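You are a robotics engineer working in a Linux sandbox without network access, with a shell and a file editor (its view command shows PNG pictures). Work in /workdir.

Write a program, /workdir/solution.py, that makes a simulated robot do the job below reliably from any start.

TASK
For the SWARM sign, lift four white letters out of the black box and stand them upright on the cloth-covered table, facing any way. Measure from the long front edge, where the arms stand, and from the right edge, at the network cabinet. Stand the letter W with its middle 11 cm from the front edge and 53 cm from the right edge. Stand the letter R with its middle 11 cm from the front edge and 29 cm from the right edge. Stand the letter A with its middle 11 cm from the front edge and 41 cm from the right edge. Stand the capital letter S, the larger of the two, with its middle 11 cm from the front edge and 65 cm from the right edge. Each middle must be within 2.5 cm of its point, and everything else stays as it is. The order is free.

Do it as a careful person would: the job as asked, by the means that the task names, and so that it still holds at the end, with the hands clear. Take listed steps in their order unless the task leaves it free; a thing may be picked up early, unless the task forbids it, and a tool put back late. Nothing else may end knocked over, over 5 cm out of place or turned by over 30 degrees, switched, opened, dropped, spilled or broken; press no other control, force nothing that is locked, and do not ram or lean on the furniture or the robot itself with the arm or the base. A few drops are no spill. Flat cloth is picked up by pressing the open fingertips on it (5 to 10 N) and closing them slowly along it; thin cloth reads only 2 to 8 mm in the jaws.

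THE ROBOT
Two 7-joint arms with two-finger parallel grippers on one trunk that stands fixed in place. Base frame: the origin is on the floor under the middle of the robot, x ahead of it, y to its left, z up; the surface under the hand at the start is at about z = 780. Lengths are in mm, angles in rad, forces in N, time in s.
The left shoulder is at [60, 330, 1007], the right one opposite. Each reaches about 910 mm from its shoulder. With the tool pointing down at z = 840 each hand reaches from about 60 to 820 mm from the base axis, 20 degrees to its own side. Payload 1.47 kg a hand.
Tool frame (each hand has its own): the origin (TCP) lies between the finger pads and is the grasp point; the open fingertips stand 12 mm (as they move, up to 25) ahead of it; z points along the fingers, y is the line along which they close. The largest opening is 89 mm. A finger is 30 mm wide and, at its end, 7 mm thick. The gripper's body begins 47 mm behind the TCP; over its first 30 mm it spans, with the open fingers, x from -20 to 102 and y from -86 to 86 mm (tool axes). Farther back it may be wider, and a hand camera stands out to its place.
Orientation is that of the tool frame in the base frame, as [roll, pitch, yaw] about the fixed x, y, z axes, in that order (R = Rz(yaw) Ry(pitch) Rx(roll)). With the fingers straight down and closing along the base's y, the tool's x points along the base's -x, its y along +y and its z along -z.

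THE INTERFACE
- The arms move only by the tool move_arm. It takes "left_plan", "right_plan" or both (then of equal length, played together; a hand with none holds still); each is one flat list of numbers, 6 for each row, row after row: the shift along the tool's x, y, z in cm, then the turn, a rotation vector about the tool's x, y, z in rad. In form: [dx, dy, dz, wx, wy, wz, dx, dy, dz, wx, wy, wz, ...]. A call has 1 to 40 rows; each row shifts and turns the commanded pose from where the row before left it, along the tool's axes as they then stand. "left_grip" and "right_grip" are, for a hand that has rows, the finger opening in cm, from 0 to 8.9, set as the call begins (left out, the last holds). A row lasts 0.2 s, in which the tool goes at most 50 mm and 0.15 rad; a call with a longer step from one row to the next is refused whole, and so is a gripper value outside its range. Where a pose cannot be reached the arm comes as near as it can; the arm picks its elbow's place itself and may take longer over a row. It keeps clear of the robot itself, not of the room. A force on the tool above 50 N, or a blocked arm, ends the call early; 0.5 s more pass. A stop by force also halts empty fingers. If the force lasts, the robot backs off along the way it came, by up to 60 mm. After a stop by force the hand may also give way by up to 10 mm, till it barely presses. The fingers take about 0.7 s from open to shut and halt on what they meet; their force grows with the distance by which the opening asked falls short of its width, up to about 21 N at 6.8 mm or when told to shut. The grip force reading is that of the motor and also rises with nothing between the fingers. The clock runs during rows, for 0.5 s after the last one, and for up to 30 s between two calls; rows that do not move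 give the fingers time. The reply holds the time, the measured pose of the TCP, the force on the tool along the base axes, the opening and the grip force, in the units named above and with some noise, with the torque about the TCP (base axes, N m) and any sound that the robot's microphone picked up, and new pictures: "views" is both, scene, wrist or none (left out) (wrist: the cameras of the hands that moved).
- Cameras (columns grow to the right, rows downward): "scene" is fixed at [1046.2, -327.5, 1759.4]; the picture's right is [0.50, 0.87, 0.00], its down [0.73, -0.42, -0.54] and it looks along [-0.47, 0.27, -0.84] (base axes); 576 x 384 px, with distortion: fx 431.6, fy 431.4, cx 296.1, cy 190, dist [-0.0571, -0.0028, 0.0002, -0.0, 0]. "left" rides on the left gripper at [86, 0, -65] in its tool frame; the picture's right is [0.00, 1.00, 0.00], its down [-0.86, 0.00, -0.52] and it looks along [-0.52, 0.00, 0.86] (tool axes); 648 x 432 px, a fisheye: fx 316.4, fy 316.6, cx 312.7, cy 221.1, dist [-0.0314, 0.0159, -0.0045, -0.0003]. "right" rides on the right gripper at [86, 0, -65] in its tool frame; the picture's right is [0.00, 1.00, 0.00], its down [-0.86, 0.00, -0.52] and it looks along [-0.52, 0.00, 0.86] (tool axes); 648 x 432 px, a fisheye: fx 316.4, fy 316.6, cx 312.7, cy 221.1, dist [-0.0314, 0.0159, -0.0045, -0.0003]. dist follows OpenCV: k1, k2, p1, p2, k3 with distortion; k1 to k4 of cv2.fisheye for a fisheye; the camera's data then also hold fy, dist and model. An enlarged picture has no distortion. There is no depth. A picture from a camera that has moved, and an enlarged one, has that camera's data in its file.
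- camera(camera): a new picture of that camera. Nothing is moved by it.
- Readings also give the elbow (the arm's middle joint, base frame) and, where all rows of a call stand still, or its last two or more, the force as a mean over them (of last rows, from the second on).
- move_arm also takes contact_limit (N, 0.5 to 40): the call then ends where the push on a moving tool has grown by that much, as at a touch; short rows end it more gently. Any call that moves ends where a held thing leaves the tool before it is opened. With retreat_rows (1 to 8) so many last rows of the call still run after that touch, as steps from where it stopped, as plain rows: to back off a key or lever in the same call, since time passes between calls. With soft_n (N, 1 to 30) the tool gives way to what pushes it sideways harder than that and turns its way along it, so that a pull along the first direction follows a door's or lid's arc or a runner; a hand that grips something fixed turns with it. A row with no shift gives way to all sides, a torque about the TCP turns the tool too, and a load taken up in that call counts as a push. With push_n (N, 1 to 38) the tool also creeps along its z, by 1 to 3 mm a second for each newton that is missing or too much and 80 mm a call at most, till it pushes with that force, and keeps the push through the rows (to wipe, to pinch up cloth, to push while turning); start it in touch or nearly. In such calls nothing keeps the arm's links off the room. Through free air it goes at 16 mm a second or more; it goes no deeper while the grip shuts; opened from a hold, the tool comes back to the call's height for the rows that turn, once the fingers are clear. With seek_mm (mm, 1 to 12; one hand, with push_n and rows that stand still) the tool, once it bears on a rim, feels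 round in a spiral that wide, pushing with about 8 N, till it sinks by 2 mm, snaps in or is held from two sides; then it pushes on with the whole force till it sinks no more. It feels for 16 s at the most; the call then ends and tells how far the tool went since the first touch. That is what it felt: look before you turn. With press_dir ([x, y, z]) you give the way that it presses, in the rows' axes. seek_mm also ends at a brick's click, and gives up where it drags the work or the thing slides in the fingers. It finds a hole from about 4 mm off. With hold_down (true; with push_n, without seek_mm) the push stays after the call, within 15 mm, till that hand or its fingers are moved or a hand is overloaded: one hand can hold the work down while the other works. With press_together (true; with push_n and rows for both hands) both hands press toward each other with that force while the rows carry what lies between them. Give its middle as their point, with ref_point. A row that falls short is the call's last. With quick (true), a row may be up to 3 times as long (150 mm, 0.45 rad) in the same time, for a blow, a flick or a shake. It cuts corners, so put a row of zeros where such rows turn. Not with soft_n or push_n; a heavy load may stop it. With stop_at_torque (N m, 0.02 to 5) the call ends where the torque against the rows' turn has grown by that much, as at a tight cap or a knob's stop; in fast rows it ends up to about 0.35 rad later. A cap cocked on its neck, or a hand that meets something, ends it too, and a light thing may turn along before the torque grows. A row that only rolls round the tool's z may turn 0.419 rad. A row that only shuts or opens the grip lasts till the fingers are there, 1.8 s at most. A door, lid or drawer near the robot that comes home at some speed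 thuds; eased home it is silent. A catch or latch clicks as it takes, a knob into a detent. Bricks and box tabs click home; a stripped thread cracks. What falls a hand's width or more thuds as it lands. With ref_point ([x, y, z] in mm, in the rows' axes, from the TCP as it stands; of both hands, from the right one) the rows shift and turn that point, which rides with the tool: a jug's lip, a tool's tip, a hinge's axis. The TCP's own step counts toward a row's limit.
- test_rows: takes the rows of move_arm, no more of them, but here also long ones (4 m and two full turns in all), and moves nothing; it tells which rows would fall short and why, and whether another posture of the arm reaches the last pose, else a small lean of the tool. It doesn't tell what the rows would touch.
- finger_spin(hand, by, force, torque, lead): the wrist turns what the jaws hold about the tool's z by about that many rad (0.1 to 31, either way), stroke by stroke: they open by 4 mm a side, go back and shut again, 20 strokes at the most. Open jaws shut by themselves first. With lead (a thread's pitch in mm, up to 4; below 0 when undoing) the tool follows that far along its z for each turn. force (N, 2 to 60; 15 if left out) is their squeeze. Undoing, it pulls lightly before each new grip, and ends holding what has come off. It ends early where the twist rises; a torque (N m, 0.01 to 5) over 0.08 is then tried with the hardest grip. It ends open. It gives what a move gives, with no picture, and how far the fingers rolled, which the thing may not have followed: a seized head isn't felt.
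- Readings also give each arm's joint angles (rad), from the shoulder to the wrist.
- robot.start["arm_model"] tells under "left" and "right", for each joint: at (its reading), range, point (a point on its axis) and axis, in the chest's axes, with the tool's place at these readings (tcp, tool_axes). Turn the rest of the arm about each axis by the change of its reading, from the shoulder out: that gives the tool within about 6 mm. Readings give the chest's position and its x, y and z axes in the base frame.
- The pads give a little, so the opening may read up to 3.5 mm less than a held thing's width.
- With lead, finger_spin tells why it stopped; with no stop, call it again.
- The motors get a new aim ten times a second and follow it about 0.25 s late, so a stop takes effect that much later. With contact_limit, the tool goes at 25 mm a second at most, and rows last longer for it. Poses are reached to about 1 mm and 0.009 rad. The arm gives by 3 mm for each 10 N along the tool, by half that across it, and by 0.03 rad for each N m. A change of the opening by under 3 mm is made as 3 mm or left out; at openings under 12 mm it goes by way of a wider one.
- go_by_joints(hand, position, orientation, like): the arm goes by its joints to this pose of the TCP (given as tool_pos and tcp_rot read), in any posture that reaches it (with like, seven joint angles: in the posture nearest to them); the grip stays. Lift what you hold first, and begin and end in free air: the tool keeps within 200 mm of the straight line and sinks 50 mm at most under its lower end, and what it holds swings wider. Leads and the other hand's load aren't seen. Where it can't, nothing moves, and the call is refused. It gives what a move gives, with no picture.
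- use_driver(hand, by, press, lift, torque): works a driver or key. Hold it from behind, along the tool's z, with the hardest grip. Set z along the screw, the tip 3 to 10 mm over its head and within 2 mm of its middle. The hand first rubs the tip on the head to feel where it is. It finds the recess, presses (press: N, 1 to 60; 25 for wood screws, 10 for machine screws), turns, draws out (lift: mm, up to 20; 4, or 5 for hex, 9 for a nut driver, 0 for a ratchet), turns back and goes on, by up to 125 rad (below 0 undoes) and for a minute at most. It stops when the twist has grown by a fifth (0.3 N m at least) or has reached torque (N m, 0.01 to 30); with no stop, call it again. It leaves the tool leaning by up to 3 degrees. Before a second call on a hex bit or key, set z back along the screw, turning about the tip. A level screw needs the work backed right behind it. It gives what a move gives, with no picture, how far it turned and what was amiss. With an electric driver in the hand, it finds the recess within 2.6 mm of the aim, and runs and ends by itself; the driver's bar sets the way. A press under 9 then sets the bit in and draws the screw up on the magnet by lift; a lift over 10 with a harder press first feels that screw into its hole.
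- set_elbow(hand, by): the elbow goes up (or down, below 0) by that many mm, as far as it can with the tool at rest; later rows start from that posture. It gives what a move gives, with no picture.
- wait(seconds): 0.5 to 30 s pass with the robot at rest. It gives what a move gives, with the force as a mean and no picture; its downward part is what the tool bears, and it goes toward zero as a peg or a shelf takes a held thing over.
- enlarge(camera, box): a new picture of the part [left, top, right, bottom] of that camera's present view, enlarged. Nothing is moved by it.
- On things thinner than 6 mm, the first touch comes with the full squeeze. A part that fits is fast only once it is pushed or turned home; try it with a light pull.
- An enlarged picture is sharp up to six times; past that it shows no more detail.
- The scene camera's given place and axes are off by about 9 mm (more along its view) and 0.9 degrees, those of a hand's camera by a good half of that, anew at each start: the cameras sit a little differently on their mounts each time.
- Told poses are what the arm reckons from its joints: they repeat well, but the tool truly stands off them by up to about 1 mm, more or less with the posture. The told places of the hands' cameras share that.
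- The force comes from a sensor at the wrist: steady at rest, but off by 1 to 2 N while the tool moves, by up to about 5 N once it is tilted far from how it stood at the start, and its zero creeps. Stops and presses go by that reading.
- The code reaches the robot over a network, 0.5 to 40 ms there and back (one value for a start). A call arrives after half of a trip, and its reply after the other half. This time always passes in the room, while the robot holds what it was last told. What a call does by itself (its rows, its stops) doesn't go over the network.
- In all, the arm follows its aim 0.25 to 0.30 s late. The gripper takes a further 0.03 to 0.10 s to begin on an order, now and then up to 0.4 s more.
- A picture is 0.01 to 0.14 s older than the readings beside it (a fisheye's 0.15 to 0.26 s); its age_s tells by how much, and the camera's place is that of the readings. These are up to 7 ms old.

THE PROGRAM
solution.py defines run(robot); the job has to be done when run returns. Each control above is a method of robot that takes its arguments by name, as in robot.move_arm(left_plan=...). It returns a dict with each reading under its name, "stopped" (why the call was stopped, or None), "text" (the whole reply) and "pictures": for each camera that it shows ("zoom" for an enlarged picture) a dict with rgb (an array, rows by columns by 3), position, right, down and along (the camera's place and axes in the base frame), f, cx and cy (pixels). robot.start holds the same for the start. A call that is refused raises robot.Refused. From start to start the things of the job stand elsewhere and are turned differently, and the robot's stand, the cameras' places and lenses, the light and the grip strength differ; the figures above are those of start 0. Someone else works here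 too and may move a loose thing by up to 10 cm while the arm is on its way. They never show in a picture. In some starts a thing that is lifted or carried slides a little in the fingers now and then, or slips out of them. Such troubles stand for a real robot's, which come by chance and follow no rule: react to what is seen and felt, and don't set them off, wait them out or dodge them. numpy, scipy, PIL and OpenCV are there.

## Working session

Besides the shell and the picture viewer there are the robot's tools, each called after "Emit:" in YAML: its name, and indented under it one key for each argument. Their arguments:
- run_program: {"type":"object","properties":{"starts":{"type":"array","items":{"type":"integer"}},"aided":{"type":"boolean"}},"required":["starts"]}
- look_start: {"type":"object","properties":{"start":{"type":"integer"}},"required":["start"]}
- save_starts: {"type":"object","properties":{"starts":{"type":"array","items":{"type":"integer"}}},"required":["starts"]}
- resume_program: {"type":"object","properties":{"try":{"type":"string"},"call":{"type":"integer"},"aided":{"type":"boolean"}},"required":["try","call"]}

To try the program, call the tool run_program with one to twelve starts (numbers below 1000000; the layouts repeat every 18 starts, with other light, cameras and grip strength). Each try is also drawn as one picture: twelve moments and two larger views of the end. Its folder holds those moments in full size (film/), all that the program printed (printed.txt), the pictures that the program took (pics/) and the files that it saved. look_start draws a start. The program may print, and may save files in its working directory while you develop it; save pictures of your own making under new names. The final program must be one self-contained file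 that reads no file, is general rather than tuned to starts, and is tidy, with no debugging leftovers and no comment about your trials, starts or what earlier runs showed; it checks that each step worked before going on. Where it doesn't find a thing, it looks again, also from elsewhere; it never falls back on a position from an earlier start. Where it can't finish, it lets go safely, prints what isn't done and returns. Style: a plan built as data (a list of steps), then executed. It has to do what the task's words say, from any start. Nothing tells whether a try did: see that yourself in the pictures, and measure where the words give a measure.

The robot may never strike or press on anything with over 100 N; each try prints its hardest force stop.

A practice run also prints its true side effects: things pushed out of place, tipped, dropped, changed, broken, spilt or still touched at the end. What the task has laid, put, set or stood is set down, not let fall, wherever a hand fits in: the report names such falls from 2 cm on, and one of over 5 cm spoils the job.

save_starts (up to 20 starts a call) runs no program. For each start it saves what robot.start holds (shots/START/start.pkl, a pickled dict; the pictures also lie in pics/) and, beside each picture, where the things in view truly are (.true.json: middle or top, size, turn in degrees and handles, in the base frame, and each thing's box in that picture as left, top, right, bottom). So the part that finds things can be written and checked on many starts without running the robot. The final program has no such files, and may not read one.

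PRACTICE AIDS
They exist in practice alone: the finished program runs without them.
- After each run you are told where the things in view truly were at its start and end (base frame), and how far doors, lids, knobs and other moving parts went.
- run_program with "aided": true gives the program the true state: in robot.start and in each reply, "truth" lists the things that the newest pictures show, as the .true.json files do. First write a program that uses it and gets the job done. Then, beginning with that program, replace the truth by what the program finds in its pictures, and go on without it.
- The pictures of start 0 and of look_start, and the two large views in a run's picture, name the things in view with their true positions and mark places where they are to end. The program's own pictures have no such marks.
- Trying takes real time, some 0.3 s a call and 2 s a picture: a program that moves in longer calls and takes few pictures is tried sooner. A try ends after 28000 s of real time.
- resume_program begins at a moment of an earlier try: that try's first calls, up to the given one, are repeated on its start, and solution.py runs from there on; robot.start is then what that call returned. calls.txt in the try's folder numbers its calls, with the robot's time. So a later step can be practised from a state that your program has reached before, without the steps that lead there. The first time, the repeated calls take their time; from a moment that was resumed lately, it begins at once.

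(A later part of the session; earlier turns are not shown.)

```bash
cd /workdir; cat src/30_view.py src/40_fit.py
```

```text
# ---------------------------------------------------------------------------------- pictures

class View:
    """One picture of a hand's fisheye camera, with the lines that it shows."""
    SLOTS = 8       # lines are sorted into so many directions

    def __init__(self, picture, tool, opening, mount):
        self.picture, self.tool, self.mount = picture, tool, mount
        self.fingers = gripper_blocks(opening)[:6]
        axes = np.column_stack([picture[key] for key in ("right", "down", "along")])
        self.told = pose(picture["position"], Rotation.from_matrix(axes).as_matrix())
        self.grey = cv2.GaussianBlur(picture["rgb"].astype(np.float32).mean(2), (0, 0), 1.0)
        clear = np.zeros(self.grey.shape, np.uint8)
        cv2.circle(clear, (round(picture["cx"]), round(picture["cy"])), round(1.02 * picture["f"]), 1, -1)
        self.lens = ndimage.binary_erosion(clear, iterations=3)
        for low, high in self.fingers:
            corners = self.project(to_base(tool, grid(*zip(low, high))))
            cv2.fillConvexPoly(clear, cv2.convexHull(corners.round().astype(np.int32)), 0)
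        self.clear = ndimage.binary_erosion(clear, iterations=3)
        self.cloth = np.percentile(self.grey[self.clear], 60)

    @property
    def camera(self):
        """The camera's true pose. The mount's error is shared by all views of one hand."""
        return self.told @ pose(self.mount[:3], turn(self.mount[3:]))

    def project(self, points):
        lens = self.picture
        local = to_local(self.camera, points).astype(np.float32)
        radius = np.hypot(local[..., 0], local[..., 1]) + 1e-6
        angle = np.arctan2(radius, local[..., 2])
        k1, k2, k3, k4 = map(float, lens["dist"][:4])
        square = np.minimum(angle, 1.3) ** 2
        scale = angle * (1 + square * (k1 + square * (k2 + square * (k3 + square * k4)))) / radius
        return np.stack([lens["cx"] + lens["f"] * scale * local[..., 0],
                         lens["cy"] + lens["fy"] * scale * local[..., 1]], -1)

    def cells(self, pixels):
        height, width = self.grey.shape
        return (np.clip(pixels[..., 1] + 0.5, 0, height - 1).astype(int),
                np.clip(pixels[..., 0] + 0.5, 0, width - 1).astype(int))

    def brightness(self, points):
        """The log brightness at the points, the cloth's being 0, and which of them are in view."""
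        pixels = self.project(points)
        return np.log((sample(self.grey, pixels) + 8) / (self.cloth + 8)), self.clear[self.cells(pixels)]

    def shows(self, points):
        """Which points are in the picture and not behind a finger."""
        starts = to_local(self.tool, points)
        steps = to_local(self.tool, self.camera[:3, 3]) - starts
        blocked = [np.less(*ray_spans(low, high, starts, steps)) for low, high in self.fingers]
        return self.lens[self.cells(self.project(points))] & ~np.any(blocked, 0)

    @cached_property
    def lines(self):
        """For each direction and pixel, the nearest point of a line in that direction."""
        slope_x, slope_y = (cv2.Sobel(self.grey, cv2.CV_32F, *order) / 8 for order in ((1, 0), (0, 1)))
        slope = np.hypot(slope_x, slope_y)
        noise = np.median(slope[self.clear])
        marked = cv2.Canny(np.int16(slope_x * 64), np.int16(slope_y * 64),
                           64 * (1.6 * noise + 0.7), 64 * (3 * noise + 1.5), L2gradient=True) > 0
        pixels = np.argwhere(marked)[:, ::-1]
        normals = unit(np.column_stack([slope_x[marked], slope_y[marked]]))
        points = pixels + normals * summit(*(sample(slope, pixels + k * normals) for k in (-1, 0, 1)))[:, None]
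        directions = np.arctan2(normals[:, 1], normals[:, 0]) / np.pi * self.SLOTS
        nearest = []
        for slot in range(self.SLOTS):
            alike = np.abs((directions - slot + self.SLOTS / 2) % self.SLOTS - self.SLOTS / 2) < 1.1
            blank, places = np.ones(marked.shape, bool), np.full((*marked.shape, 2), -99, np.float32)
            blank[self.cells(pixels[alike])], places[self.cells(pixels[alike])] = False, points[alike]
            rows, columns = ndimage.distance_transform_edt(blank, return_distances=False, return_indices=True)
            nearest.append(places[rows, columns])
        return np.array(nearest)

    def misses(self, points, tangents):
        """From pieces of edge to the nearest like line, in pixels; and the edges' normals in the picture."""
        pixels = self.project(points)
        normals = (self.project(points + tangents) - pixels)[..., ::-1] * (-1, 1)
        slots = np.round(np.arctan2(normals[..., 1], normals[..., 0]) / np.pi * self.SLOTS).astype(int)
        return self.lines[(slots % self.SLOTS, *self.cells(pixels))] - pixels, normals


def sample(image, pixels):
    return ndimage.map_coordinates(image, [pixels[..., 1], pixels[..., 0]], order=1, mode="nearest")


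def summit(before, at, after):
    """Where the parabola through three samples peaks, from the middle one."""
    return np.clip((before - after) / np.minimum(2 * (before - 2 * at + after), -1e-6), -0.6, 0.6)


def lattice(xs, ys, height):
    return grid(xs, ys, [height]).reshape(len(xs), len(ys), 3)


def calibrate(views, table):
    """Corrects the mount of one hand's camera, so that its views agree on the mottling of the cloth."""
    cv2.ipp.setUseIPP(False)        # without it, small patches are matched ten times as fast
    mount, cell, half = views[0].mount, 2.0, 18
    middle = np.mean([view.told[:3, 3] for view in views], 0)
    points = lattice(*(np.arange(-420, 420, cell) + middle[k] for k in (0, 1)), table)

    def landing(camera, rays):
        rays = rays @ camera[:3, :3].T
        return camera[:2, 3] + rays[:, :2] * (table - camera[2, 3]) / rays[:, 2:]

    def misses(error):
        fix = pose(error[:3], turn(error[3:]))
        gaps = [landing(a.told @ fix, rays_a) - landing(b.told @ fix, rays_b) for a, b, rays_a, rays_b in pairs]
        return np.concatenate([np.concatenate(gaps).ravel(), error / (30, 30, 30, 0.06, 0.06, 0.06)])

    for slack in (18, 3):
        maps, pairs, reach = [], [], half + slack
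        for view in views:
            level, seen = view.brightness(points)
            step = np.hypot(*np.gradient(cv2.GaussianBlur(level, (0, 0), 1.5)))
            plain = ndimage.minimum_filter(seen & (step < 0.05), 2 * half + 9)
            maps.append((view, cv2.GaussianBlur(level, (0, 0), 1.2) - cv2.GaussianBlur(level, (0, 0), 6), plain))
        spots = grid(*[np.arange(reach, len(points) - reach, 12)] * 2)
        for (a, map_a, plain_a), (b, map_b, plain_b) in itertools.combinations(maps, 2):
            found = []
            for i, j in spots[(plain_a & plain_b)[tuple(spots.T)]]:
                likeness = cv2.matchTemplate(map_b[i - reach:i + reach + 1, j - reach:j + reach + 1],
                                             map_a[i - half:i + half + 1, j - half:j + half + 1], cv2.TM_CCOEFF_NORMED)
                p, q = np.unravel_index(likeness.argmax(), likeness.shape)
                if likeness[p, q] > 0.6 and 0 < min(p, q) and max(p, q) < 2 * slack:
                    shift = (p - slack + summit(*likeness[p - 1:p + 2, q]), q - slack + summit(*likeness[p, q - 1:q + 2]), 0)
                    found.append((points[i, j], points[i, j] + cell * np.array(shift)))
            if found:
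                found = np.array(found)
                pairs.append((a, b, to_local(a.camera, found[:, 0]), to_local(b.camera, found[:, 1])))
        if sum(len(pair[2]) for pair in pairs) < 40:
            return False
        for tolerance in (3.0, 0.7):
            mount[:] = least_squares(misses, mount, loss="cauchy", f_scale=tolerance,
                                     x_scale=(1, 1, 1, 0.003, 0.003, 0.003)).x
    return np.median(np.abs(misses(mount))) < 1.0


def table_edge(views, height, outward, offsets, lengths, slopes):
    """The innermost long line, at the table's height, that all views show. Gives a point on it and its normal."""
    way, step = np.cross(Z, outward), offsets[1] - offsets[0]
    points = offsets[:, None, None] * outward + lengths[:, None] * way + height * Z
    strength, count = 0, 0
    for view in views:
        level, seen = view.brightness(points)
        seen = ndimage.minimum_filter(seen, 7)
        slope = np.abs(np.gradient(ndimage.gaussian_filter(level, (0.7, 1)), step, axis=0))
        strength, count = strength + seen * slope / (slope + 0.01), count + seen
    columns = np.broadcast_to(np.arange(len(lengths)), (len(slopes), len(offsets), len(lengths)))
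    rows = (np.arange(len(offsets))[:, None] + slopes[:, None, None] * (lengths - lengths.mean()) / step)
    strength, count = (ndimage.map_coordinates(np.float32(image), [rows, columns], order=1, mode="nearest").sum(2)
                       for image in (strength, count))
    scores = strength / (count + 0.2 * len(lengths))
    best = scores.max(0)
    peaks = best - ndimage.grey_opening(best, round(40 / step))
    found = np.flatnonzero((best == ndimage.maximum_filter(best, round(30 / step))) & (peaks > 0.2) & (best > 0.52))
    DBG.append((offsets,best,peaks))
    if not len(found):
        return None
    slope = slopes[scores[:, found[0]].argmax()]
    return offsets[found[0]] * outward + lengths.mean() * way, unit(outward - slope * way)


def table_frame(views, height):
    """The table's top: its origin at the front right corner, x away from the front edge, y to the left."""
    front = table_edge(views, height, -X, np.arange(-620.0, -150), np.arange(-400.0, 400, 8), np.linspace(-0.2, 0.2, 101))
    if front is None:
        return None
    ahead, left = -front[1], np.cross(Z, -front[1])
    depth = front[0] @ ahead
    right = table_edge(views, height, -left, np.arange(200.0, 800), depth + np.arange(20.0, 400, 8), np.zeros(1))
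    if right is None:
        return None
    return pose(depth * ahead + (right[0] @ left) * left + height * Z, np.column_stack([ahead, left, Z]))

DBG=[]
# ---------------------------------------------------------------------------- finding things

WHITE = 0.25                    # how much brighter than the cloth the top of a letter is at least (log)
LIKELY, SURE = 0.58, 0.68       # shares of a thing's edges that have to show


def without(things, *names):
    return {name: frame for name, frame in things.items() if name not in names}


def clearance(points, things):
    """How far each point is from the nearest of the things; below 0 inside one."""
    return np.min([np.full(points.shape[:-1], 99.0)]
                  + [SHAPES[name].distance(to_local(frame, points)) for name, frame in things.items()], 0)


def edges_seen(name, frame, others, eye):
    """The points and directions, in the thing's own frame, of the edges that show from the eye."""
    edges = SHAPES[name].edges
    edges = Edges(*(column[edges.shown(to_local(frame, eye))] for column in edges))
    slant = np.abs((unit(to_local(frame, eye) - edges.points) * edges.tangents).sum(1))
    lifted = to_base(frame, edges.points + 0.3 * unit(edges.first + edges.second))
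    keep = (slant < 0.93) & ~hidden(lifted, eye, {**others, name: frame})
    return edges.points[keep], edges.tangents[keep]


def edge_misses(frame, points, tangents, view):
    """How far, in pixels, each edge point is from a like line: across the edge, and in all.

    From close by, the latter is scaled down, for the shapes are not known that finely."""
    offsets, normals = view.misses(to_base(frame, points), tangents @ frame[:3, :3].T)
    normals = unit(normals)
    across, lengthwise = (offsets * normals).sum(1), (offsets * normals[:, ::-1]) @ (1, -1)
    scale = min(1, np.linalg.norm(frame[:3, 3] - view.camera[:3, 3]) / 220)
    return across, scale * np.hypot(across, np.maximum(np.abs(lengthwise) - 1, 0)), normals


def fit(name, frame, others, views, free=False, tolerances=(4, 2, 1)):
    """Draws a pose onto the lines in the views. Unless free, it only slides and turns on the level.

    Returns the pose and the share of its edges that the views show."""
    freedoms = [0, 1, 2, 3, 4, 5] if free else [0, 1, 5]
    damping = np.diag(np.array([0.5, 0.5, 0.5, 400, 400, 400])[freedoms])
    for tolerance in tolerances:
        edges = []
        for view in views:
            points, tangents = edges_seen(name, frame, others, view.camera[:3, 3])
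            seen = view.shows(to_base(frame, points))
            edges.append((points[seen], tangents[seen], view))
        for _ in range(3):
            normal, pull = damping.copy(), 0
            for points, tangents, view in edges:
                across, total, normals = edge_misses(frame, points, tangents, view)
                places = to_base(frame, points)
                pixels = view.project(places + np.array([0 * X, X, Y, Z])[:, None])
                push = ((pixels[1:] - pixels[0]) * normals).sum(2).T
                effect = np.hstack([push, np.cross(places - frame[:3, 3], push)])[:, freedoms]
                weights = 1 / (1 + (total / tolerance) ** 2) ** 2
                normal += effect.T @ (effect * weights[:, None])
                pull = pull + effect.T @ (weights * across)
            change = np.zeros(6)
            change[freedoms] = np.linalg.solve(normal, pull)
            frame = moved(frame, change[:3], change[3:])
    totals = np.concatenate([edge_misses(frame, *entry)[1] for entry in edges])
    return frame, np.exp(-(totals / 1.5) ** 2 / 2).sum() / (len(totals) + 10 * len(views))


def thinned(array, count):
    return array[np.linspace(0, len(array) - 1, min(count, len(array))).astype(int)]


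def scan(name, attitude, spots, views, count, white=None):
    """Tries an attitude at all spots and all turns about the vertical. Gives the best (score, pose) pairs."""
    shape, zenith = SHAPES[name], 1e4 * Z
    points, tangents = (thinned(part, 48) for part in edges_seen(name, attitude, {}, zenith))
    if white:
        rise = shape.normals @ attitude[2, :3]
        rise[hidden(to_base(attitude, shape.patches + shape.normals), zenith, {name: attitude})] = -1
        tops = thinned(shape.patches[rise > rise.max() - 0.12], 12)
    tried = []
    for yaw in np.radians(np.arange(0, 360, 9)):
        frame = pose(axes=turn(yaw * Z)) @ attitude
        places = spots[white(spots[:, None] + to_base(frame, tops)).mean(1) > 0.8] if white else spots
        if len(places):
            edge, ways = places[:, None] + to_base(frame, points), tangents @ frame[:3, :3].T
            scores = np.mean([1 / (1 + (view.misses(edge, ways)[0] ** 2).sum(2) / 9) for view in views], (0, 2))
            tried += [(scores[k], moved(frame, places[k])) for k in np.argsort(-scores)[:count]]
    return distinct(tried, count)


def apart(first, second):
    """A measure, in mm, of how much two poses of a letter differ."""
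    return np.linalg.norm(first[:3, 3] - second[:3, 3]) + 20 * np.linalg.norm(first[:3, :3] - second[:3, :3])


def distinct(rated, count):
    chosen = []
    for score, frame in sorted(rated, key=lambda entry: -entry[0]):
        if len(chosen) < count and all(apart(frame, other) > 16 for _, other in chosen):
            chosen.append((score, frame))
    return chosen


def likely_box_places(views, table):
    """Places over the table where the views agree on white amid black, the likeliest first."""
    points = to_base(table, lattice(np.arange(0.0, 600, 5), np.arange(0.0, 1200, 5), BOX_RIM))
    levels, seen = map(np.array, zip(*(view.brightness(points) for view in views)))
    white, black = ((seen & marked).sum(0) / (seen.sum(0) + 1) for marked in (levels > 0.35, levels < -0.8))
    likeness = ndimage.gaussian_filter(white ** 2, 11) * ndimage.gaussian_filter(black ** 2, 11)
    peaks = (likeness == ndimage.maximum_filter(likeness, 30)) & (likeness > 0)
    return points[peaks][np.argsort(-likeness[peaks])]


def find_box(views, near, table):
    spots = grid(*[np.arange(-60.0, 61, 6)] * 2, [0]) + (*near[:2], table[2, 3])
    fits = [fit("box", frame, {}, views, tolerances=(8, 4, 2, 1)) for _, frame in scan("box", pose(), spots, views, 6)]
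    frame, score = max(fits, key=lambda entry: entry[1])
    return frame if score > 0.5 else None


def floor_under(points, things, table):
    """The height of the box's floor under points within its rim, else that of the table."""
    within = (np.abs(to_local(things["box"], points)[..., :2]) < BOX_HALF).all(-1)
    return table[2, 3] + BOX_FLOOR * within


class Whiteness:
    """A block of space about a point, marked where nearly all views show something white."""
    CELL, HALF, HEIGHT = 3.0, 165.0, 170.0

    def __init__(self, views, centre, table):
        self.views = views
        self.origin = np.array([centre[0] - self.HALF, centre[1] - self.HALF, table[2, 3]])
        axes = [np.arange(0, size, self.CELL) for size in (2 * self.HALF, 2 * self.HALF, self.HEIGHT)]
        points = grid(*axes) + self.origin
        count, white = 0, 0
        for view in views:
            level, seen = view.brightness(points)
            count, white = count + seen, white + (seen & (level > WHITE))
        self.marks = (white >= np.maximum(0.7 * count, 2)).reshape([len(axis) for axis in axes])
        self.points = points[self.marks.ravel() & (to_local(table, points) > (0, 0, 25)).all(1)]

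    def __call__(self, points):
        cells = np.clip((points - self.origin) / self.CELL + 0.5, 0, np.array(self.marks.shape) - 1).astype(int)
        return self.marks[cells[..., 0], cells[..., 1], cells[..., 2]]

    def beside(self, things):
        """The white points that the letters among the things don't account for."""
        votes = 0
        for view in self.views:
            loose = np.uint8(view.grey > np.exp(WHITE) * (view.cloth + 8) - 8)
            for name, frame in without(things, "box").items():
                outline = view.project(to_base(frame, SHAPES[name].skin))
                cv2.fillConvexPoly(loose, cv2.convexHull(outline.round().astype(np.int32)), 0)
            votes = votes + ndimage.binary_erosion(loose, iterations=3)[view.cells(view.project(self.points))]
        return self.points[votes >= max(2, 0.5 * len(self.views))]


def guesses(name, attitudes, heights, spots, views, white):
    """Poses of the letter that are worth a closer look."""
    spots = (spots[:, None] + np.outer(heights, Z)).reshape(-1, 3)
    rated = [entry for attitude in attitudes for entry in scan(name, attitude, spots, views, 4, white)]
    return [frame for _, frame in distinct(rated, 4 + len(attitudes) // 2)]


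def overlaps(name, frame, things):
    return clearance(to_base(frame, SHAPES[name].skin), things).min() < -4


def settled(name, frame, others, views, table):
    """The best fit from a first guess: resting on the floor if that suits the views, else leaning."""
    frame, score = fit(name, frame, others, views, free=True, tolerances=(6, 3, 2, 1))
    rest = max(SHAPES[name].rests, key=lambda rest: rest[2, :3] @ frame[2, :3])
    level = moved(frame, 0, swing_between(frame[:3, :3] @ rest[2, :3], Z))
    level[2, 3] = floor_under(frame[:3, 3], others, table) + rest[2, 3]
    if apart(level, frame) < 8:
        level, level_score = fit(name, level, others, views, tolerances=(2, 1))
        if level_score > score - 0.06:
            return level, max(level_score, score)
    return frame, score


def find_letters(names, hints, known, views, centre, table):
    """Looks for the named letters about the centre: first where the hints put them, then upright,
    then lying, then leaning. Gives the poses of those that it finds."""
    white = Whiteness(views, centre, table)
    rounds = [None, (lambda shape: shape.rests[:1], [0]), (lambda shape: shape.rests[1:], [0]),
              (lambda shape: shape.slants, [0, 15, 30, 45, 60])]
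    pool, found, sure = [], {}, {}
    for search in rounds:
        missing = [name for name in names if name not in sure]
        tries = [(name, hints[name]) for name in missing if name in hints]
        if search:
            points = white.beside({**known, **sure})
            if not missing or len(points) < 30:
                break
            spots = np.unique(np.round(points[:, :2] / 4)[:, None] + grid(*[(-3, 0, 3)] * 2), axis=0).reshape(-1, 2)
            spots = np.insert(4 * np.unique(spots, axis=0), 2, 0, axis=1)
            spots[:, 2] = floor_under(spots, known, table)
            tries = [(name, frame) for name in missing
                     for frame in guesses(name, search[0](SHAPES[name]), search[1], spots, views, white)]
        pool += [(name, *settled(name, frame, {**known, **sure}, views, table)) for name, frame in tries]
        found = {}
        for name, frame, score in sorted(pool, key=lambda entry: -entry[2]):
            if name not in found and score > 0.45 and not overlaps(name, frame, {**known, **found}):
                found[name] = frame
        fits = {name: settled(name, frame, without({**known, **found}, name), views, table)
                for name, frame in found.items()}
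        found = {name: frame for name, (frame, score) in fits.items() if score > LIKELY}
        sure = {name: frame for name, (frame, score) in fits.items() if score > SURE}
        DBG.append({n: round(v[1], 2) for n, v in fits.items()})
    return found
```

```bash
cd /workdir; cat src/50_hand.py src/60_plan.py
```

```text
# --------------------------------------------------------------------------------- the arms

class Trouble(Exception):
    """A step did not go as it was meant to."""


def attitude(yaw, tilt):
    """The tool's axes: pointing down, turned about the vertical, then tilted about its own x and y."""
    return turn(yaw * Z) @ DOWN @ turn(tilt)


class Hand:
    """One arm with its gripper and its camera."""
    WRIST = (76.0, 247.0)       # the wrist lies so far beside and behind the TCP

    def __init__(self, robot, name):
        self.robot, self.name, self.side = robot, name, 1 if name == "left" else -1
        self.shoulder = np.add(robot.start["chest position"], robot.start["arm_model"][name]["point"][0])
        self.mount, self.gripping, self.dropped = np.zeros(6), False, True
        self.read(robot.start)
        self.aim = self.tool

    def read(self, reply):
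        self.tool = pose(reply[f"{self.name}_tool_pos"],
                         Rotation.from_euler("xyz", reply[f"{self.name}_tcp_rot"]).as_matrix())
        self.opening = reply[f"{self.name}_gripper_width"]
        return reply

    def posture(self, tool):
        """The tool's tilt, the wrist's bearing from the shoulder, and about what the last joint reads."""
        tilt = -swing_between(Z, -tool[2, :3])
        level = tool[:3, :3] @ turn(-tilt) @ DOWN
        wrist = tool[:3, 3] - self.WRIST[1] * tool[:3, 2] - self.shoulder
        bearing = np.arctan2(wrist[1], wrist[0])
        return tilt, bearing, self.side * (np.arctan2(level[1, 0], level[0, 0]) - bearing) % (2 * np.pi) - np.pi

    def stretch(self, tool):
        """How far the wrist is from the shoulder."""
        x, y, z = to_local(tool, self.shoulder)
        return np.hypot(np.hypot(x, y) - self.WRIST[0], z + self.WRIST[1])

    def reaches(self, tool):
        return 240 < self.stretch(tool) <= ARM_LENGTH and abs(self.posture(tool)[2]) < 2.75

    def eased(self, tool, pivot=None):
        """The pose, slanted outward about the pivot (or the TCP) as far as it takes to come within reach."""
        pivot = tool[:3, 3] if pivot is None else pivot
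        axis = unit(np.cross(pivot - self.shoulder, Z))
        for angle in np.arange(0, 0.9, 0.02):
            slanted = pose(pivot, turn(angle * axis)) @ moved(tool, -pivot)
            if self.stretch(slanted) <= ARM_LENGTH - 4:
                break
        return slanted

    def path(self, start, end, step):
        """Poses along a straight line. The tool turns the way round that keeps the last joint in its range."""
        (tilt, yaw), (last_tilt, last_yaw) = ((tilt, bearing + self.side * (roll + np.pi))
                                              for tilt, bearing, roll in map(self.posture, (start, end)))
        if apart(pose(axes=start[:3, :3]), pose(axes=end[:3, :3])) < 8:
            last_yaw = yaw + (last_yaw - yaw + np.pi) % (2 * np.pi) - np.pi
        shift, angle = end[:3, 3] - start[:3, 3], np.linalg.norm(last_tilt - tilt) + abs(last_yaw - yaw)
        count = int(max(np.linalg.norm(shift) / step, angle / 0.14)) + 1
        return [pose(start[:3, 3] + share * shift, attitude(yaw + share * (last_yaw - yaw), tilt + share * (last_tilt - tilt)))
                for share in np.arange(1, count + 1) / count]

    @staticmethod
    def rows(poses):
        steps = [inverse(before) @ after for before, after in zip(poses, poses[1:])]
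        return [float(value) for step in steps for value in (*step[:3, 3] / 10, *turn_vector(step))]

    def can_follow(self, targets):
        """Asks the robot whether the arm, as it now stands, could pass through these poses."""
        poses = [self.aim]
        for target in targets:
            poses += self.path(poses[-1], target, 50)
        reply = self.robot.test_rows(**{f"{self.name}_plan": self.rows(list(thinned(np.array(poses), 41)))})
        return "fall short" not in reply["text"]

    def run_rows(self, target, step, opening=None, **options):
        """Goes straight to the pose. Gives the reason if the robot stopped on the way."""
        poses = [self.aim] + self.path(self.aim, target, step)
        if opening is not None:
            options[f"{self.name}_grip"], self.gripping = float(opening / 10), opening == 0
        for first in range(0, len(poses) - 1, 40):
            rows = {f"{self.name}_plan": self.rows(poses[first:first + 41])}
            stopped = self.read(self.robot.move_arm(**rows, **options))["stopped"]
            if stopped:
                break
        self.aim = target if not stopped and apart(self.tool, target) < 5 else self.tool
        return stopped

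    def go(self, target, step=40, opening=None):
        """Goes through free air."""
        stopped = self.run_rows(target, step, opening)
        if stopped or apart(self.tool, target) > 12:
            raise Trouble(f"the {self.name} hand did not get there: {stopped or 'it fell short'}")

    def creep(self, target, limit, step=3):
        """Goes slowly, till the push has grown by the limit. Tells whether it touched something."""
        stopped = self.run_rows(target, step, contact_limit=limit)
        if "left the tool" in (stopped or "") or not stopped and apart(self.tool, target) > 5:
            raise Trouble(f"the {self.name} hand did not get there: {stopped or 'it fell short'}")
        return bool(stopped)

    def swing(self, target):
        """Goes by its joints, high over the table, and ends with the elbow up."""
        _, bearing, roll = self.posture(target)
        like = [-self.side * bearing, 0.3, 0, 1.6, 0, 1.2, roll]
        try:
            self.read(self.robot.go_by_joints(
                hand=self.name, position=target[:3, 3].tolist(), like=[float(angle) for angle in like],
                orientation=Rotation.from_matrix(target[:3, :3]).as_euler("xyz").tolist()))
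        except self.robot.Refused as refusal:
            raise Trouble(f"the {self.name} hand can't go there: {refusal}") from refusal
        if apart(self.tool, target) > 5:
            self.aim = self.tool
            raise Trouble(f"the {self.name} hand was held up")
        self.aim = target

    def grip(self, opening):
        self.run_rows(self.aim, 1, opening)

    def look(self):
        reply = self.read(self.robot.move_arm(**{f"{self.name}_plan": [0.0] * 6}, views="wrist"))
        return View(reply["pictures"][self.name], self.tool, self.opening, self.mount)

    def viewpoints(self, centre, turned):
        """Four poses from which the camera looks down on the centre from all round."""
        bearing = np.arctan2(*(centre - self.shoulder)[1::-1])
        for roll, lean in ((-2.45, 0.05), (-0.9, 0.2), (0.65, 0.25), (2.2, 0.1)):
            axes = attitude(bearing + self.side * (roll + turned + np.pi), lean * Y)
            yield self.eased(pose(centre - axes @ (CAMERA + 260 * turn(-0.42 * Y) @ Z), axes), centre)


# ------------------------------------------------------------------------- planning one move

Grip = namedtuple("Grip", "tool width opening depth room cost")
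Move = namedtuple("Move", "name hand grip route target")    # route: the tool's poses from grip to release
PINCH = 6.5         # how deep the fingertips take a letter that has no room beside it
SLIDE = 25.0        # how far a carried letter may have slid down in the fingers


@lru_cache(maxsize=None)
def gripper_points(opening):
    """Points all over the gripper's surface, closest together on the fingers."""
    points = []
    for low, high in gripper_blocks(opening):
        step = 5 if high[2] > -25 else 13
        block = grid(*(np.linspace(a, b, int((b - a) / step) + 2) for a, b in zip(low, high)))
        points.append(block[((block == low) | (block == high)).any(1)])
    return np.vstack(points)


def downward(closing):
    """The tool's axes when it closes along that line and points as nearly down as it can."""
    ahead = unit(closing * closing[2] - Z)
    return np.column_stack([np.cross(closing, ahead), closing, ahead])


class Planner:
    """Works out, from where things are, how a hand can take a letter and where it can put it."""

    def __init__(self, hands, table, things, failed):
        self.hands, self.table, self.things, self.failed = hands, table, things, failed
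        self.top = max([table[2, 3] + BOX_RIM] + [to_base(frame, SHAPES[name].skin)[:, 2].max()
                                                  for name, frame in without(things, "box").items()])

    def room(self, points, name):
        """How near the points come to the table and to the things other than the named one."""
        low = points[points[:, 2] < self.top + 20]
        return min(clearance(low, without(self.things, name)).min(initial=20), points[:, 2].min() - self.table[2, 3])

    def hand_room(self, tool, opening, name):
        return self.room(to_base(tool, gripper_points(round(opening))), name)

    def letter_room(self, frame, name):
        """The room beside a letter; what it rests on doesn't count."""
        skin = to_base(frame, SHAPES[name].skin)
        return self.room(skin[skin[:, 2] > skin[:, 2].min() + 8], name)

    def grip(self, name, frame, axes, offset, depth):
        """The grip with the tool in this attitude, or None where the pads would not hold."""
        shape = SHAPES[name]
        tool = pose(to_base(frame, shape.balance) + offset * axes[:, 0], axes)
        skin = to_local(tool, to_base(frame, shape.skin))
        tip = skin[np.abs(skin[:, 0]) < 15, 2].min() + depth
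        across = np.arange(-46.0, 46)
        pad = lattice(np.arange(-14.0, 15, 2), tip - np.arange(1, depth, 2), 0)[:, :, None, [0, 2, 1]]
        solid = shape.distance(to_base(inverse(frame) @ tool, pad + np.outer(across, Y))) < 0
        if not solid.any():
            return None
        low, high = np.flatnonzero(solid.any((0, 1)))[[0, -1]]
        first, second = solid[..., low:low + 2].any(2), solid[..., high - 1:high + 1].any(2)
        area = 4 * min((one & ndimage.binary_dilation(other, iterations=3)).sum() for one, other in ((first, second), (second, first)))
        across_faces = abs(axes[:, 1] @ frame[:3, 1]) > 0.9
        width, middle = (THICKNESS, 0) if across_faces else (high - low + 1.0, (across[low] + across[high]) / 2)
        if area < 70 or width < 15 or width > WIDE_OPEN - 6:
            return None
        tool = tool @ pose((0, middle, tip - fingertip(width)))
        options = []
        for opening in np.minimum(width + np.array([14, 9, 6, 4]), WIDE_OPEN):
            points = to_base(tool, gripper_points(round(opening)))
            swept = points[points[:, 2] < self.top + 5] - np.outer((0, 12, 24), axes[:, 2])[:, None]
            own = clearance(swept, {name: frame}).min(initial=9)
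            options.append((min(own, self.room(points, name), self.hand_room(tool, width, name) + 1), opening))
            if options[-1][0] >= own:
                break
        room, opening = max(options)
        cost = 3 * np.arccos(min(1, -axes[2, 2])) + 0.05 * abs(offset) - 0.08 * depth - 0.7 * min(room, 5) - 3 * across_faces
        return Grip(tool, width, opening, depth, room, cost - min(area, 300) / 150)

    def grips(self, name, closings, leans, depths, least_room):
        """The grips that close along one of these axes of the letter and fit, as (hand, grip), the best first."""
        frame, found = self.things[name], []
        for axis, sign, lean in itertools.product(closings, (1, -1), leans):
            closing = sign * frame[:3, :3] @ axis
            axes = turn(lean * closing) @ downward(closing)
            if abs(closing[2]) < 0.8 and any(hand.stretch(pose(frame[:3, 3], axes)) < ARM_LENGTH + 20 for hand in self.hands):
                for offset, depth in itertools.product((0, -10, 10), depths):
                    grip = self.grip(name, frame, axes, offset, depth)
                    if grip and grip.room >= least_room:
                        found += [(hand, grip) for hand in self.hands if hand.reaches(grip.tool)]
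        return sorted(found, key=lambda entry: entry[1].cost + self.strain(entry[0], entry[1].tool))

    def strain(self, hand, tool):
        """What speaks against a pose: a stretched arm, a wound-up wrist, and having failed there before."""
        failures = sum(apart(tool, move.route[0]) < 25 for move in self.failed)
        return max(0, hand.stretch(tool) - 560) / 50 + max(0, abs(hand.posture(tool)[2]) - 2.2) + 2 * failures

    def carry(self, name, hand, grip, target):
        """The move that lifts the letter over everything and sets it down at the target, if there is room."""
        frame = self.things[name]
        held = inverse(grip.tool) @ frame
        end = target @ inverse(held)
        if end[2, 2] > -0.3 or not hand.reaches(end) or self.letter_room(target, name) < 5:
            return None
        if min(self.hand_room(end, opening, name) for opening in (grip.width, grip.opening + 4)) < 5:
            return None
        route = [grip.tool]
        for tool in (grip.tool, end):
            lowest = to_base(tool @ held, SHAPES[name].skin)[:, 2].min()
            route.append(hand.eased(moved(tool, Z * (self.top + SLIDE + 3 - lowest))))
        route += [moved(end, Z * (grip.depth + 3)), end]
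        tight = min(self.letter_room(frame, name) - 1.5, 2)
        for start, stop in zip(route, route[1:]):
            for tool in hand.path(start, stop, 15):
                if (not hand.reaches(tool) or self.hand_room(tool, grip.width, name) < min(grip.room - 1, 4)
                        or self.letter_room(tool @ held, name) < tight):
                    return None
        return Move(name, hand, grip, route, target)

    def transfer(self, name, grips, targets):
        """The first move that works with one of the grips and one of the targets."""
        targets = targets[len(self.failed) // 3 % len(targets):] + targets
        moves = (self.carry(name, hand, grip, target) for hand, grip in grips for target in targets)
        return next((move for move in moves if move), None)

    def shift(self, name):
        """A move that pinches a hemmed-in letter by its top and slides it to where the fingers fit beside it.

        Gives its worth as well."""
        frame = self.things[name]
        tight = min(self.letter_room(frame, name) - 0.7, 2)

        def slides(start, ways):
            for way in ways:
                for distance in (4, 7, 10, 14, 18, 23, 29, 36, 44, 53, 63, 75, 88, 100, 112, 125):
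                    shift = start + distance * way
                    tool = moved(pinch.tool, shift)
                    if (self.letter_room(moved(frame, shift), name) < tight or not hand.reaches(tool)
                            or self.hand_room(tool, pinch.width, name) < 1):
                        break
                    yield shift

        options = []
        for axis in (Y, X, Z):
            pinches = self.grips(name, [axis], np.arange(-0.36, 0.4, 0.09), (PINCH, PINCH + 5), 1.2)
            for hand, pinch in dict(reversed(pinches)).items():
                ways = [turn(k * np.pi / 8 * Z) @ unit(pinch.tool[:3, 1] * (1, 1, 0)) for k in range(16)]
                courses = [[end] for end in slides(0, ways)]
                courses += [[bend, end] for bend in slides(0, ways[4::8]) for end in slides(bend, ways[::8])]
                for course in courses:
                    target, end = moved(frame, course[-1]), moved(pinch.tool, course[-1])
                    grip = self.grip(name, target, downward(frame[:3, 1] if abs(frame[2, 1]) < 0.8 else pinch.tool[:3, 1]), 0, 30)
                    if grip and grip.room > 3 and self.hand_room(end, pinch.opening, name) > 1.2:
                        route = [pinch.tool] + [moved(pinch.tool, shift + 3 * Z) for shift in [0, *course]] + [end]
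                        worth = (min(grip.room, 5) + 0.3 * min(self.letter_room(target, name), 5) - pinch.cost
                                 - 0.02 * np.linalg.norm(course[-1]) - 0.5 * len(course) - self.strain(hand, grip.tool))
                        options.append((worth, Move(name, hand, pinch, route, target)))
            if options:
                break
        return max(options, key=lambda option: option[0], default=None)

    def free_spots(self, name, goals):
        """Places on the table with room all round and in easy reach, the best first."""
        spots = to_base(self.table, grid(np.arange(90.0, 420, 40), np.arange(130.0, 1000, 40), [30]))
        room = clearance(spots, {**without(self.things, name), **without(goals, name)})
        reach = np.min([np.abs(np.linalg.norm(spots - hand.shoulder, axis=1) - 480) for hand in self.hands], 0)
        cost = reach - 4 * room + 0.3 * np.linalg.norm(spots - self.things[name][:3, 3], axis=1)
        return spots[np.argsort(cost)[:12:4]] - 30 * Z

    def straight_to_goal(self, grips, goals):
        for name in sorted(filter(grips.get, grips), key=lambda name: grips[name][0][1].cost):
            turns = (0, 4, 2, 6, 1, 3, 5, 7) if name in GOALS else (0,)
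            move = self.transfer(name, grips[name], [moved(goals[name], 0, k * np.pi / 4 * Z) for k in turns])
            if move:
                return move
        return None

    def by_way_of_table(self, grips, goals):
        """A move that lays a tumbled letter on free cloth, as near to upright as can be."""
        for name in grips:
            spots = self.free_spots(name, goals)
            for rest in SHAPES[name].rests:
                targets = [pose(spot, turn(k * np.pi / 4 * Z)) @ rest for spot in spots for k in range(8)]
                move = self.transfer(name, grips[name], targets)
                if move:
                    return move
        return None

    def next_move(self, names, goals):
        """The surest move toward standing one of the letters on its goal."""
        upright = [name for name in names if self.things[name][2, 2] > 0.95]
        firm = {name: self.grips(name, [Y], np.arange(-0.48, 0.5, 0.12), (34, 26), 2.8) for name in upright}
        move = self.straight_to_goal(firm, goals)
        if move:
            return move
        shifts = list(filter(None, map(self.shift, upright)))
        if shifts:
            return max(shifts, key=lambda shift: shift[0])[1]
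        grips = {name: self.grips(name, [X, Y, Z], np.arange(-1.2, 1.3, 0.15), (34, 25, 16), 2.5) for name in names}
        move = self.straight_to_goal(grips, goals) or self.by_way_of_table(grips, goals)
        if move:
            return move
        shifts = list(filter(None, map(self.shift, set(names) - set(upright))))
        return max(shifts, key=lambda shift: shift[0])[1] if shifts else None
```

```bash
cd /workdir; cat src/70_job.py; cat dev/hooks.py dev/build.sh dev/rep.sh
```

```text
# ----------------------------------------------------------------------------------- the job

# Where the left hand looks from, the right one mirroring it: x, y, height over the table, yaw, lean.
LOOKOUTS = [[(430, 250, 320, 0.3, 0), (500, 180, 280, 1.6, 0), (640, 250, 260, 3.1, 0.35), (520, 330, 300, 4.6, 0)],
            [(380, 340, 280, 0.9, 0), (560, 120, 300, 2.3, 0.1), (560, 330, 260, 3.8, 0.2), (450, 200, 340, 4.4, 0)]]
PARKED = (330, 400, 320, 0.9, 0)
TRAVEL_HEIGHT = 225.0       # over the table; from there on an empty hand may swing
MOST_MOVES = 30


class Job:
    """What is known of the scene, and the steps that make up the job."""

    def __init__(self, robot):
        self.hands = [Hand(robot, "left"), Hand(robot, "right")]
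        self.parked, self.failed = set(), []
        self.height, self.table = TABLE_HEIGHT, None
        self.views, self.things, self.goals = {hand: [] for hand in self.hands}, {}, {}

    # ---- getting about

    def lookout(self, hand, x, y, height, yaw, lean):
        return pose((x, hand.side * y, self.height + height), attitude(hand.side * yaw, lean * Y))

    def raised(self, hand, tool):
        return hand.eased(moved(tool, Z * max(0, self.height + TRAVEL_HEIGHT - tool[2, 3])))

    def rise(self, hand):
        if hand.tool[2, 3] < self.height + TRAVEL_HEIGHT - 30:
            hand.go(self.raised(hand, hand.aim))

    def park(self, hand):
        if hand not in self.parked:
            self.rise(hand)
            hand.swing(self.lookout(hand, *PARKED))
            self.parked.add(hand)

    def travel(self, hand, target):
        """Swings a hand to a pose high over the table, once the other one is out of its way."""
        self.park(self.hands[hand is self.hands[0]])
        self.parked.discard(hand)
        self.rise(hand)
        hand.swing(target)

    def look_from(self, hand, poses):
        """Pictures from those of the poses that the hand can get to."""
        views = []
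        for target in poses:
            with suppress(Trouble):
                self.travel(hand, target)
                if hand.opening < WIDE_OPEN - 5:
                    hand.grip(WIDE_OPEN)
                views.append(hand.look())
        return views

    # ---- finding out where things are

    def measure_table(self):
        """Trues both hands' cameras and finds the table's front and right edges."""
        for lookouts in [[]] + LOOKOUTS:
            for hand in self.hands:
                self.views[hand] += self.look_from(hand, [self.lookout(hand, *entry) for entry in lookouts])
            if all(views and calibrate(views, self.height) for views in self.views.values()):
                self.table = table_frame(sum(self.views.values(), []), self.height)
                if self.table is not None:
                    self.goals = {name: self.table @ pose((*place, SHAPES[name].half_size[2]), turn(-Z * np.pi / 2))
                                  for name, place in GOALS.items()}
                    return
        raise Trouble("the table's edges were not found")

    def feel_table(self):
        """Touches the cloth near the front edge, and measures anew if it isn't at the height assumed."""
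        hand, gap = self.hands[0], 40
        tool = pose(to_base(self.table, np.array([45, 700, fingertip(gap)])), attitude(0.5, 0 * Y))
        self.travel(hand, self.raised(hand, tool))
        hand.go(moved(tool, 45 * Z), opening=gap)
        touched = self.press_down(hand, moved(tool, -45 * Z))
        error = hand.tool[2, 3] - tool[2, 3]
        LOG('feel', error)
        self.rise(hand)
        if not touched:
            raise Trouble("the table's top was not felt")
        if abs(error) > 2.5:
            self.height += error
            self.measure_table()

    def views_about(self, centre, turned=0.0):
        hand = min(self.hands, key=lambda hand: np.linalg.norm(centre - hand.shoulder))
        views = self.look_from(hand, hand.viewpoints(centre, turned))
        if len(views) < 3:
            raise Trouble("a place could not be seen from enough sides")
        return views

    def find_box_and_letters(self):
        places = likely_box_places(sum(self.views.values(), []), self.table)
        for turned, place in itertools.product((0, 0.3), places[:3]):
            with suppress(Trouble):
                views = self.views_about(place, turned)
                box = find_box(views, place, self.table)
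                if box is not None:
                    self.things["box"] = box
                    self.take_stock(place, views)
                    self.goals.update({name: self.things[name] for name in self.things if name in set(LETTERS) - set(GOALS)})
                    return
        raise Trouble("the box was not found")

    def take_stock(self, centre, views):
        """Finds anew what is near the centre, and whatever letter is missing."""
        near = {name: frame for name, frame in self.things.items() if np.abs(frame[:2, 3] - centre[:2]).max() < 120}
        if near.pop("box", None) is not None:
            box, score = fit("box", self.things["box"], near, views)
            box = box if score > SURE else find_box(views, box[:3, 3], self.table)
            self.things["box"] = self.things["box"] if box is None else box
        known = without(self.things, *near)
        names = [name for name in LETTERS if name not in known]
        self.things = {**known, **find_letters(names, near, known, views, centre, self.table)}

    def survey(self, place, turned=0.0):
        centre = np.array([*place[:2], floor_under(place, self.things, self.table) + 40])
        self.take_stock(centre, self.views_about(centre, turned))

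    def search(self, place):
        """Looks for missing letters: in the box, from other sides, and then all round the place."""
        box = self.things["box"][:3, 3]
        around = to_local(self.table, place) + grid((0, -170, 170), (0, -200, 200), [0])
        around = to_base(self.table, np.unique(np.clip(around, (100, 150, 0), (380, 1050, 0)), axis=0))
        for spot in [box, *sorted(around, key=lambda spot: np.linalg.norm(spot - place))]:
            if all(name in self.things for name in self.goals):
                return
            with suppress(Trouble):
                self.survey(spot, 0.25)

    def confirm(self, hand, name, expected, leeway, least_score=0.45):
        """Looks at a letter from close by. Gives its pose if it is about where it is expected."""
        views, others = [hand.look()], without(self.things, name)
        frame, score = fit(name, expected, others, views, tolerances=(8, 4, 2, 1.5))
        spots = grid(*[np.arange(-42.0, 43, 3)] * 2, [0]) + expected[:3, 3]
        rivals = [fit(name, rival, others, views, tolerances=(4, 2))
                  for _, rival in scan(name, pose(axes=expected[:3, :3]), spots, views, 3)]
        outdone = any(rival_score > max(score + 0.03, 0.4) and np.linalg.norm(rival[:3, 3] - frame[:3, 3]) > 6
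                      and not overlaps(name, rival, others) for rival, rival_score in rivals)
        LOG('confirm', name, (frame - expected)[:2, 3], round(apart(frame, expected), 1), round(score, 2), [round(s, 2) for r, s in rivals if np.linalg.norm(r[:3, 3] - frame[:3, 3]) > 6], outdone)
        if score < least_score or outdone or apart(frame, expected) > leeway:
            raise Trouble(f"{name} is not where it was expected")
        return frame

    # ---- the steps of one move

    @staticmethod
    def press_down(hand, lowest):
        """Lowers the hand till it bears on something, as a second push has to bear out."""
        for attempt in range(8):
            before = hand.tool[2, 3]
            if not hand.creep(lowest, 2.5, step=2.5):
                return False
            if attempt and before - hand.tool[2, 3] < 2:
                return True
        return False

    @staticmethod
    def backed(tool, distance):
        return tool @ pose(-distance * Z)

    def approach(self, move):
        """Brings the open fingers to just short of the letter, and trues the route by what the camera shows."""
        hand, grip = move.hand, move.grip
        hover = self.backed(grip.tool, grip.depth + 8)
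        self.travel(hand, self.raised(hand, self.backed(hover, 25)))
        hand.go(self.backed(hover, 25), opening=grip.opening)
        if hand.creep(hover, 4, step=5):
            raise Trouble(f"something is in the way above {move.name}")
        seen = self.confirm(hand, move.name, self.things[move.name], 7)
        correction = seen @ inverse(self.things[move.name])
        move.route[:2] = [correction @ tool for tool in move.route[:2]]
        self.things[move.name] = seen
        if not hand.can_follow(move.route):
            raise Trouble(f"the arm can't carry {move.name} that way")

    def enclose(self, move):
        """Lowers the fingers to both sides of the letter, and sees that it is still between them."""
        hand, tool = move.hand, move.route[0]
        hand.go(self.backed(tool, move.grip.depth + 8), step=5)
        if hand.creep(tool, 3):
            if np.linalg.norm(hand.tool[:3, 3] - tool[:3, 3]) > 0.3 * move.grip.depth:
                raise Trouble(f"a finger met something beside {move.name}")
            hand.go(self.backed(hand.aim, 1))
        self.confirm(hand, move.name, self.things[move.name], 7, least_score=0)

    @staticmethod
    def holds(move):
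        return abs(move.hand.opening - move.grip.width) < 6

    def close(self, move):
        move.hand.grip(0)
        if not self.holds(move):
            raise Trouble(f"the fingers did not close on {move.name}")

    def carry(self, move):
        hand, route = move.hand, move.route
        if hand.creep(moved(hand.aim, 3 * Z), 10):
            raise Trouble(f"{move.name} is stuck")
        for tool in route[1:-1]:
            if tool[2, 3] > route[0][2, 3] + 10 or move.grip.depth > 2 * PINCH:
                hand.go(tool, step=25)
            elif hand.creep(tool, 5, step=5):
                raise Trouble(f"{move.name} met something")
            if not self.holds(move):
                raise Trouble(f"{move.name} slipped out")

    def set_down(self, move):
        if not self.press_down(move.hand, moved(move.route[-1], -10 * Z)):
            raise Trouble(f"{move.name} did not come to rest")

    def let_go(self, move):
        move.hand.grip(move.grip.opening)
        move.hand.go(self.backed(move.hand.aim, move.grip.depth + 20), step=12)

    def check_placed(self, move):
        self.things[move.name] = move.target
        self.things[move.name] = self.confirm(move.hand, move.name, move.target, 12)

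    def recover(self, move):
        """Puts down what the hand still holds, gets clear, and looks where things now are."""
        hand, places = move.hand, [move.hand.tool[:3, 3], move.grip.tool[:3, 3]]
        if hand.gripping and self.holds(move):
            with suppress(Trouble):
                if apart(hand.tool, move.route[0]) > 15:
                    hand.go(moved(hand.aim, Z * max(0, move.route[1][2, 3] - hand.aim[2, 3])), step=15)
                    hand.go(move.route[1], step=15)
                    hand.creep(moved(move.route[0], Z * min(move.grip.depth, move.route[1][2, 3] - move.route[0][2, 3])), 3, step=5)
            with suppress(Trouble):
                self.press_down(hand, moved(hand.aim, Z * (self.height + 20 - hand.aim[2, 3])))
            hand.grip(move.grip.opening)
        with suppress(Trouble):
            if hand.tool[2, 3] < self.height + 170:
                hand.go(self.backed(hand.aim, move.grip.depth + 10), step=12)
        self.things.pop(move.name, None)
        box = self.things["box"][:3, 3]
        places = [box if floor_under(place, self.things, self.table) > self.height + 1 else place for place in places]
        self.survey(places[0])
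        if np.linalg.norm(places[0] - places[1]) > 60 and (move.name not in self.things or hand.dropped):
            self.survey(places[1])
        self.search(places[0])

    # ---- the letters

    def unfinished(self, leeway=14):
        """The letters that are not standing on their goals. One that is to stay put has more leeway."""
        return [name for name, goal in self.goals.items()
                if name not in self.things or self.things[name][2, 2] < 0.98
                or (np.linalg.norm((self.things[name] - goal)[:3, 3]) > leeway if name in GOALS
                    else apart(self.things[name], goal) > 45 or self.things[name][:3, 1] @ goal[:3, 1] < 0.9)]

    def stand_letters(self):
        steps = [self.approach, self.enclose, self.close, self.carry, self.set_down, self.let_go, self.check_placed]
        looked_again = False
        for _ in range(MOST_MOVES):
            names = self.unfinished()
            if not names:
                return
            planner = Planner(self.hands, self.table, self.things, self.failed)
            move = planner.next_move([name for name in names if name in self.things], self.goals)
            if not move and looked_again:
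                raise Trouble("no way was found to take " + ", ".join(names))
            looked_again = not move
            if not move:
                for name in filter(self.things.__contains__, names):
                    self.survey(self.things[name][:3, 3], 0.25)
                self.search(self.things["box"][:3, 3])
                continue
            LOG('move', move)
            try:
                for step in steps:
                    step(move)
            except Trouble as trouble:
                print(f"Looking again: {trouble}.")
                self.failed.append(move)
                self.recover(move)

    def inspect(self):
        """Looks over the row and into the box once more."""
        row = sorted((self.goals[name][:3, 3] for name in GOALS), key=lambda place: place[1])
        for place in ((row[0] + row[1]) / 2, (row[2] + row[3]) / 2, self.things["box"][:3, 3]):
            self.survey(place)

    def clear_away(self):
        for hand in self.hands:
            self.park(hand)


def run(robot):
    job = Job(robot)
    plan = [("measure the table", job.measure_table),
            ("feel its height", job.feel_table),
            ("find the box and the letters", job.find_box_and_letters),
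            ("stand the letters on their places", job.stand_letters),
            ("inspect the row", job.inspect),
            ("put right what is amiss", job.stand_letters)]
    try:
        for title, step in plan:
            step()
    except (Trouble, robot.Refused) as trouble:
        print(f"Could not {title}: {trouble}.")
    with suppress(Trouble, robot.Refused):
        job.clear_away()
    left = job.unfinished(leeway=22) if job.goals else list(GOALS)
    print("Not in place: " + ", ".join(left) + "." if left else "All four letters stand on their places.")


# ======== development hooks
import pickle as _pickle, time as _time, traceback as _tb
np.set_printoptions(precision=1, suppress=True, linewidth=200)
_L = []; _SHOTS = []; _STATE = {'t': 0, 'n': 0, 'truth': {}}; _T0 = _time.time()
_NAMES = {'letter w': 'W', 'letter a': 'A', 'letter r': 'R', 'capital letter s': 'S', 'small letter s': 's', 'letter box': 'box'}
def LOG(*a):
    if a[0] == 'move':
        m = a[1]; g = m.grip
        a = ('MOVE', m.name, m.hand.name, f"d{g.depth} w{g.width:.0f} o{g.opening:.0f} r{g.room:.1f} lean{np.degrees(np.arccos(min(1,-g.tool[2,2]))):.0f}->{np.degrees(np.arccos(min(1,-m.route[-1][2,2]))):.0f} st{m.hand.stretch(g.tool):.0f}", g.tool[:3, 3], '->', m.target[:3, 3], 'up', m.target[2, :3])
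        _STATE['move'] = m
    _L.append(f"{_STATE['n']} {_STATE['t']:.0f} [{_time.time()-_T0:.0f}] " + ' '.join(str(x) for x in a).replace('np.float64',''))
class _Rec:
    def __init__(s, r): s.r = r; s.start = r.start; s.Refused = r.Refused
    def __getattr__(s, k):
        def f(**kw):
            if HOOK: HOOK(s, k, kw)
            try: rep = getattr(s.r, k)(**kw)
            except s.Refused as e: LOG(' refused', k, str(e)[:200]); raise
            _STATE['n'] += 1; _STATE['t'] = rep.get('time_s', _STATE['t'])
            for t in rep.get('truth') or []:
                if t['name'] in _NAMES: _STATE['truth'][_NAMES[t['name']]] = t
            if k == 'test_rows':
                if 'short' in rep['text']: LOG(' test', rep['text'][:300])
                return rep
            h = kw.get('hand') or ('left' if 'left_plan' in kw else 'right')
            LOG('  .', k[:2], h[0], np.array(rep[h + '_tool_pos']), 'o', rep[h + '_gripper_width'], 'F', rep[h + '_wrist_force'], 'j', np.array(rep[h + '_joint angles']), 'lim' if 'contact_limit' in kw else '', (rep['stopped'] or '')[:90])
            return rep
        return f
_look = Hand.look
def _look2(s):
    v = _look(s); _SHOTS.append(dict(n=_STATE['n'], hand=s.name, tool=s.tool, opening=s.opening, pic=v.picture, mount=s.mount, truth=dict(_STATE['truth']), things=dict(_STATE['job'].things), table=_STATE['job'].table)); return v
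Hand.look = _look2
_stock = Job.take_stock
def _stock2(s, c, views):
    rec = dict(n=_STATE['n'], stock=len(views), centre=c, before=dict(s.things), table=s.table); _SHOTS.append(rec)
    DBG.clear(); _stock(s, c, views); rec['after'] = dict(s.things); LOG('stock', c, DBG)
    T = _STATE['truth']
    LOG('   at', ' '.join(f"{n}{f[:3,3]-(T[n]['centre'] if n in T and n!='box' else 0)}" + (f"up{f[2,:3]}" if f[2, 2] < .99 else '') for n, f in s.things.items()))
Job.take_stock = _stock2
_init = Job.__init__
def _init2(s, r): _init(s, r); _STATE['job'] = s
Job.__init__ = _init2
_run = run; _print = print
def print(*a): LOG('PRINT', *a); _print(*a)
HOOK = None
def run(robot):
    try: _run(_Rec(robot))
    except Exception: _print(_tb.format_exc()[-900:]); LOG(_tb.format_exc())
    finally:
        j = _STATE['job']; LOG('table', None if j.table is None else j.table[:3, 3], [h.mount * (1, 1, 1, 57, 57, 57) for h in j.hands])
        open('log.txt', 'w').write('\n'.join(_L) + '\n'); _pickle.dump(_SHOTS, open('shots.pkl', 'wb'))
#!/bin/bash
cd /workdir; cat src/*.py dev/hooks.py $@ > solution.py; python -c "import ast;ast.parse(open('solution.py').read())"
#!/bin/bash
# short report of runs
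for d in /workdir/runs/$1_*; do echo "== $(basename $d) $(grep feel $d/log.txt | cut -d' ' -f5 | cut -c1-5) $(tail -1 $d/log.txt | cut -c1-42) moves: $(grep MOVE $d/log.txt | awk '{printf "%s%s ",$5,$7}')"; grep -E "PRINT|refused|test|Error" $d/log.txt | grep -v "All four" | cut -c1-200; done
```

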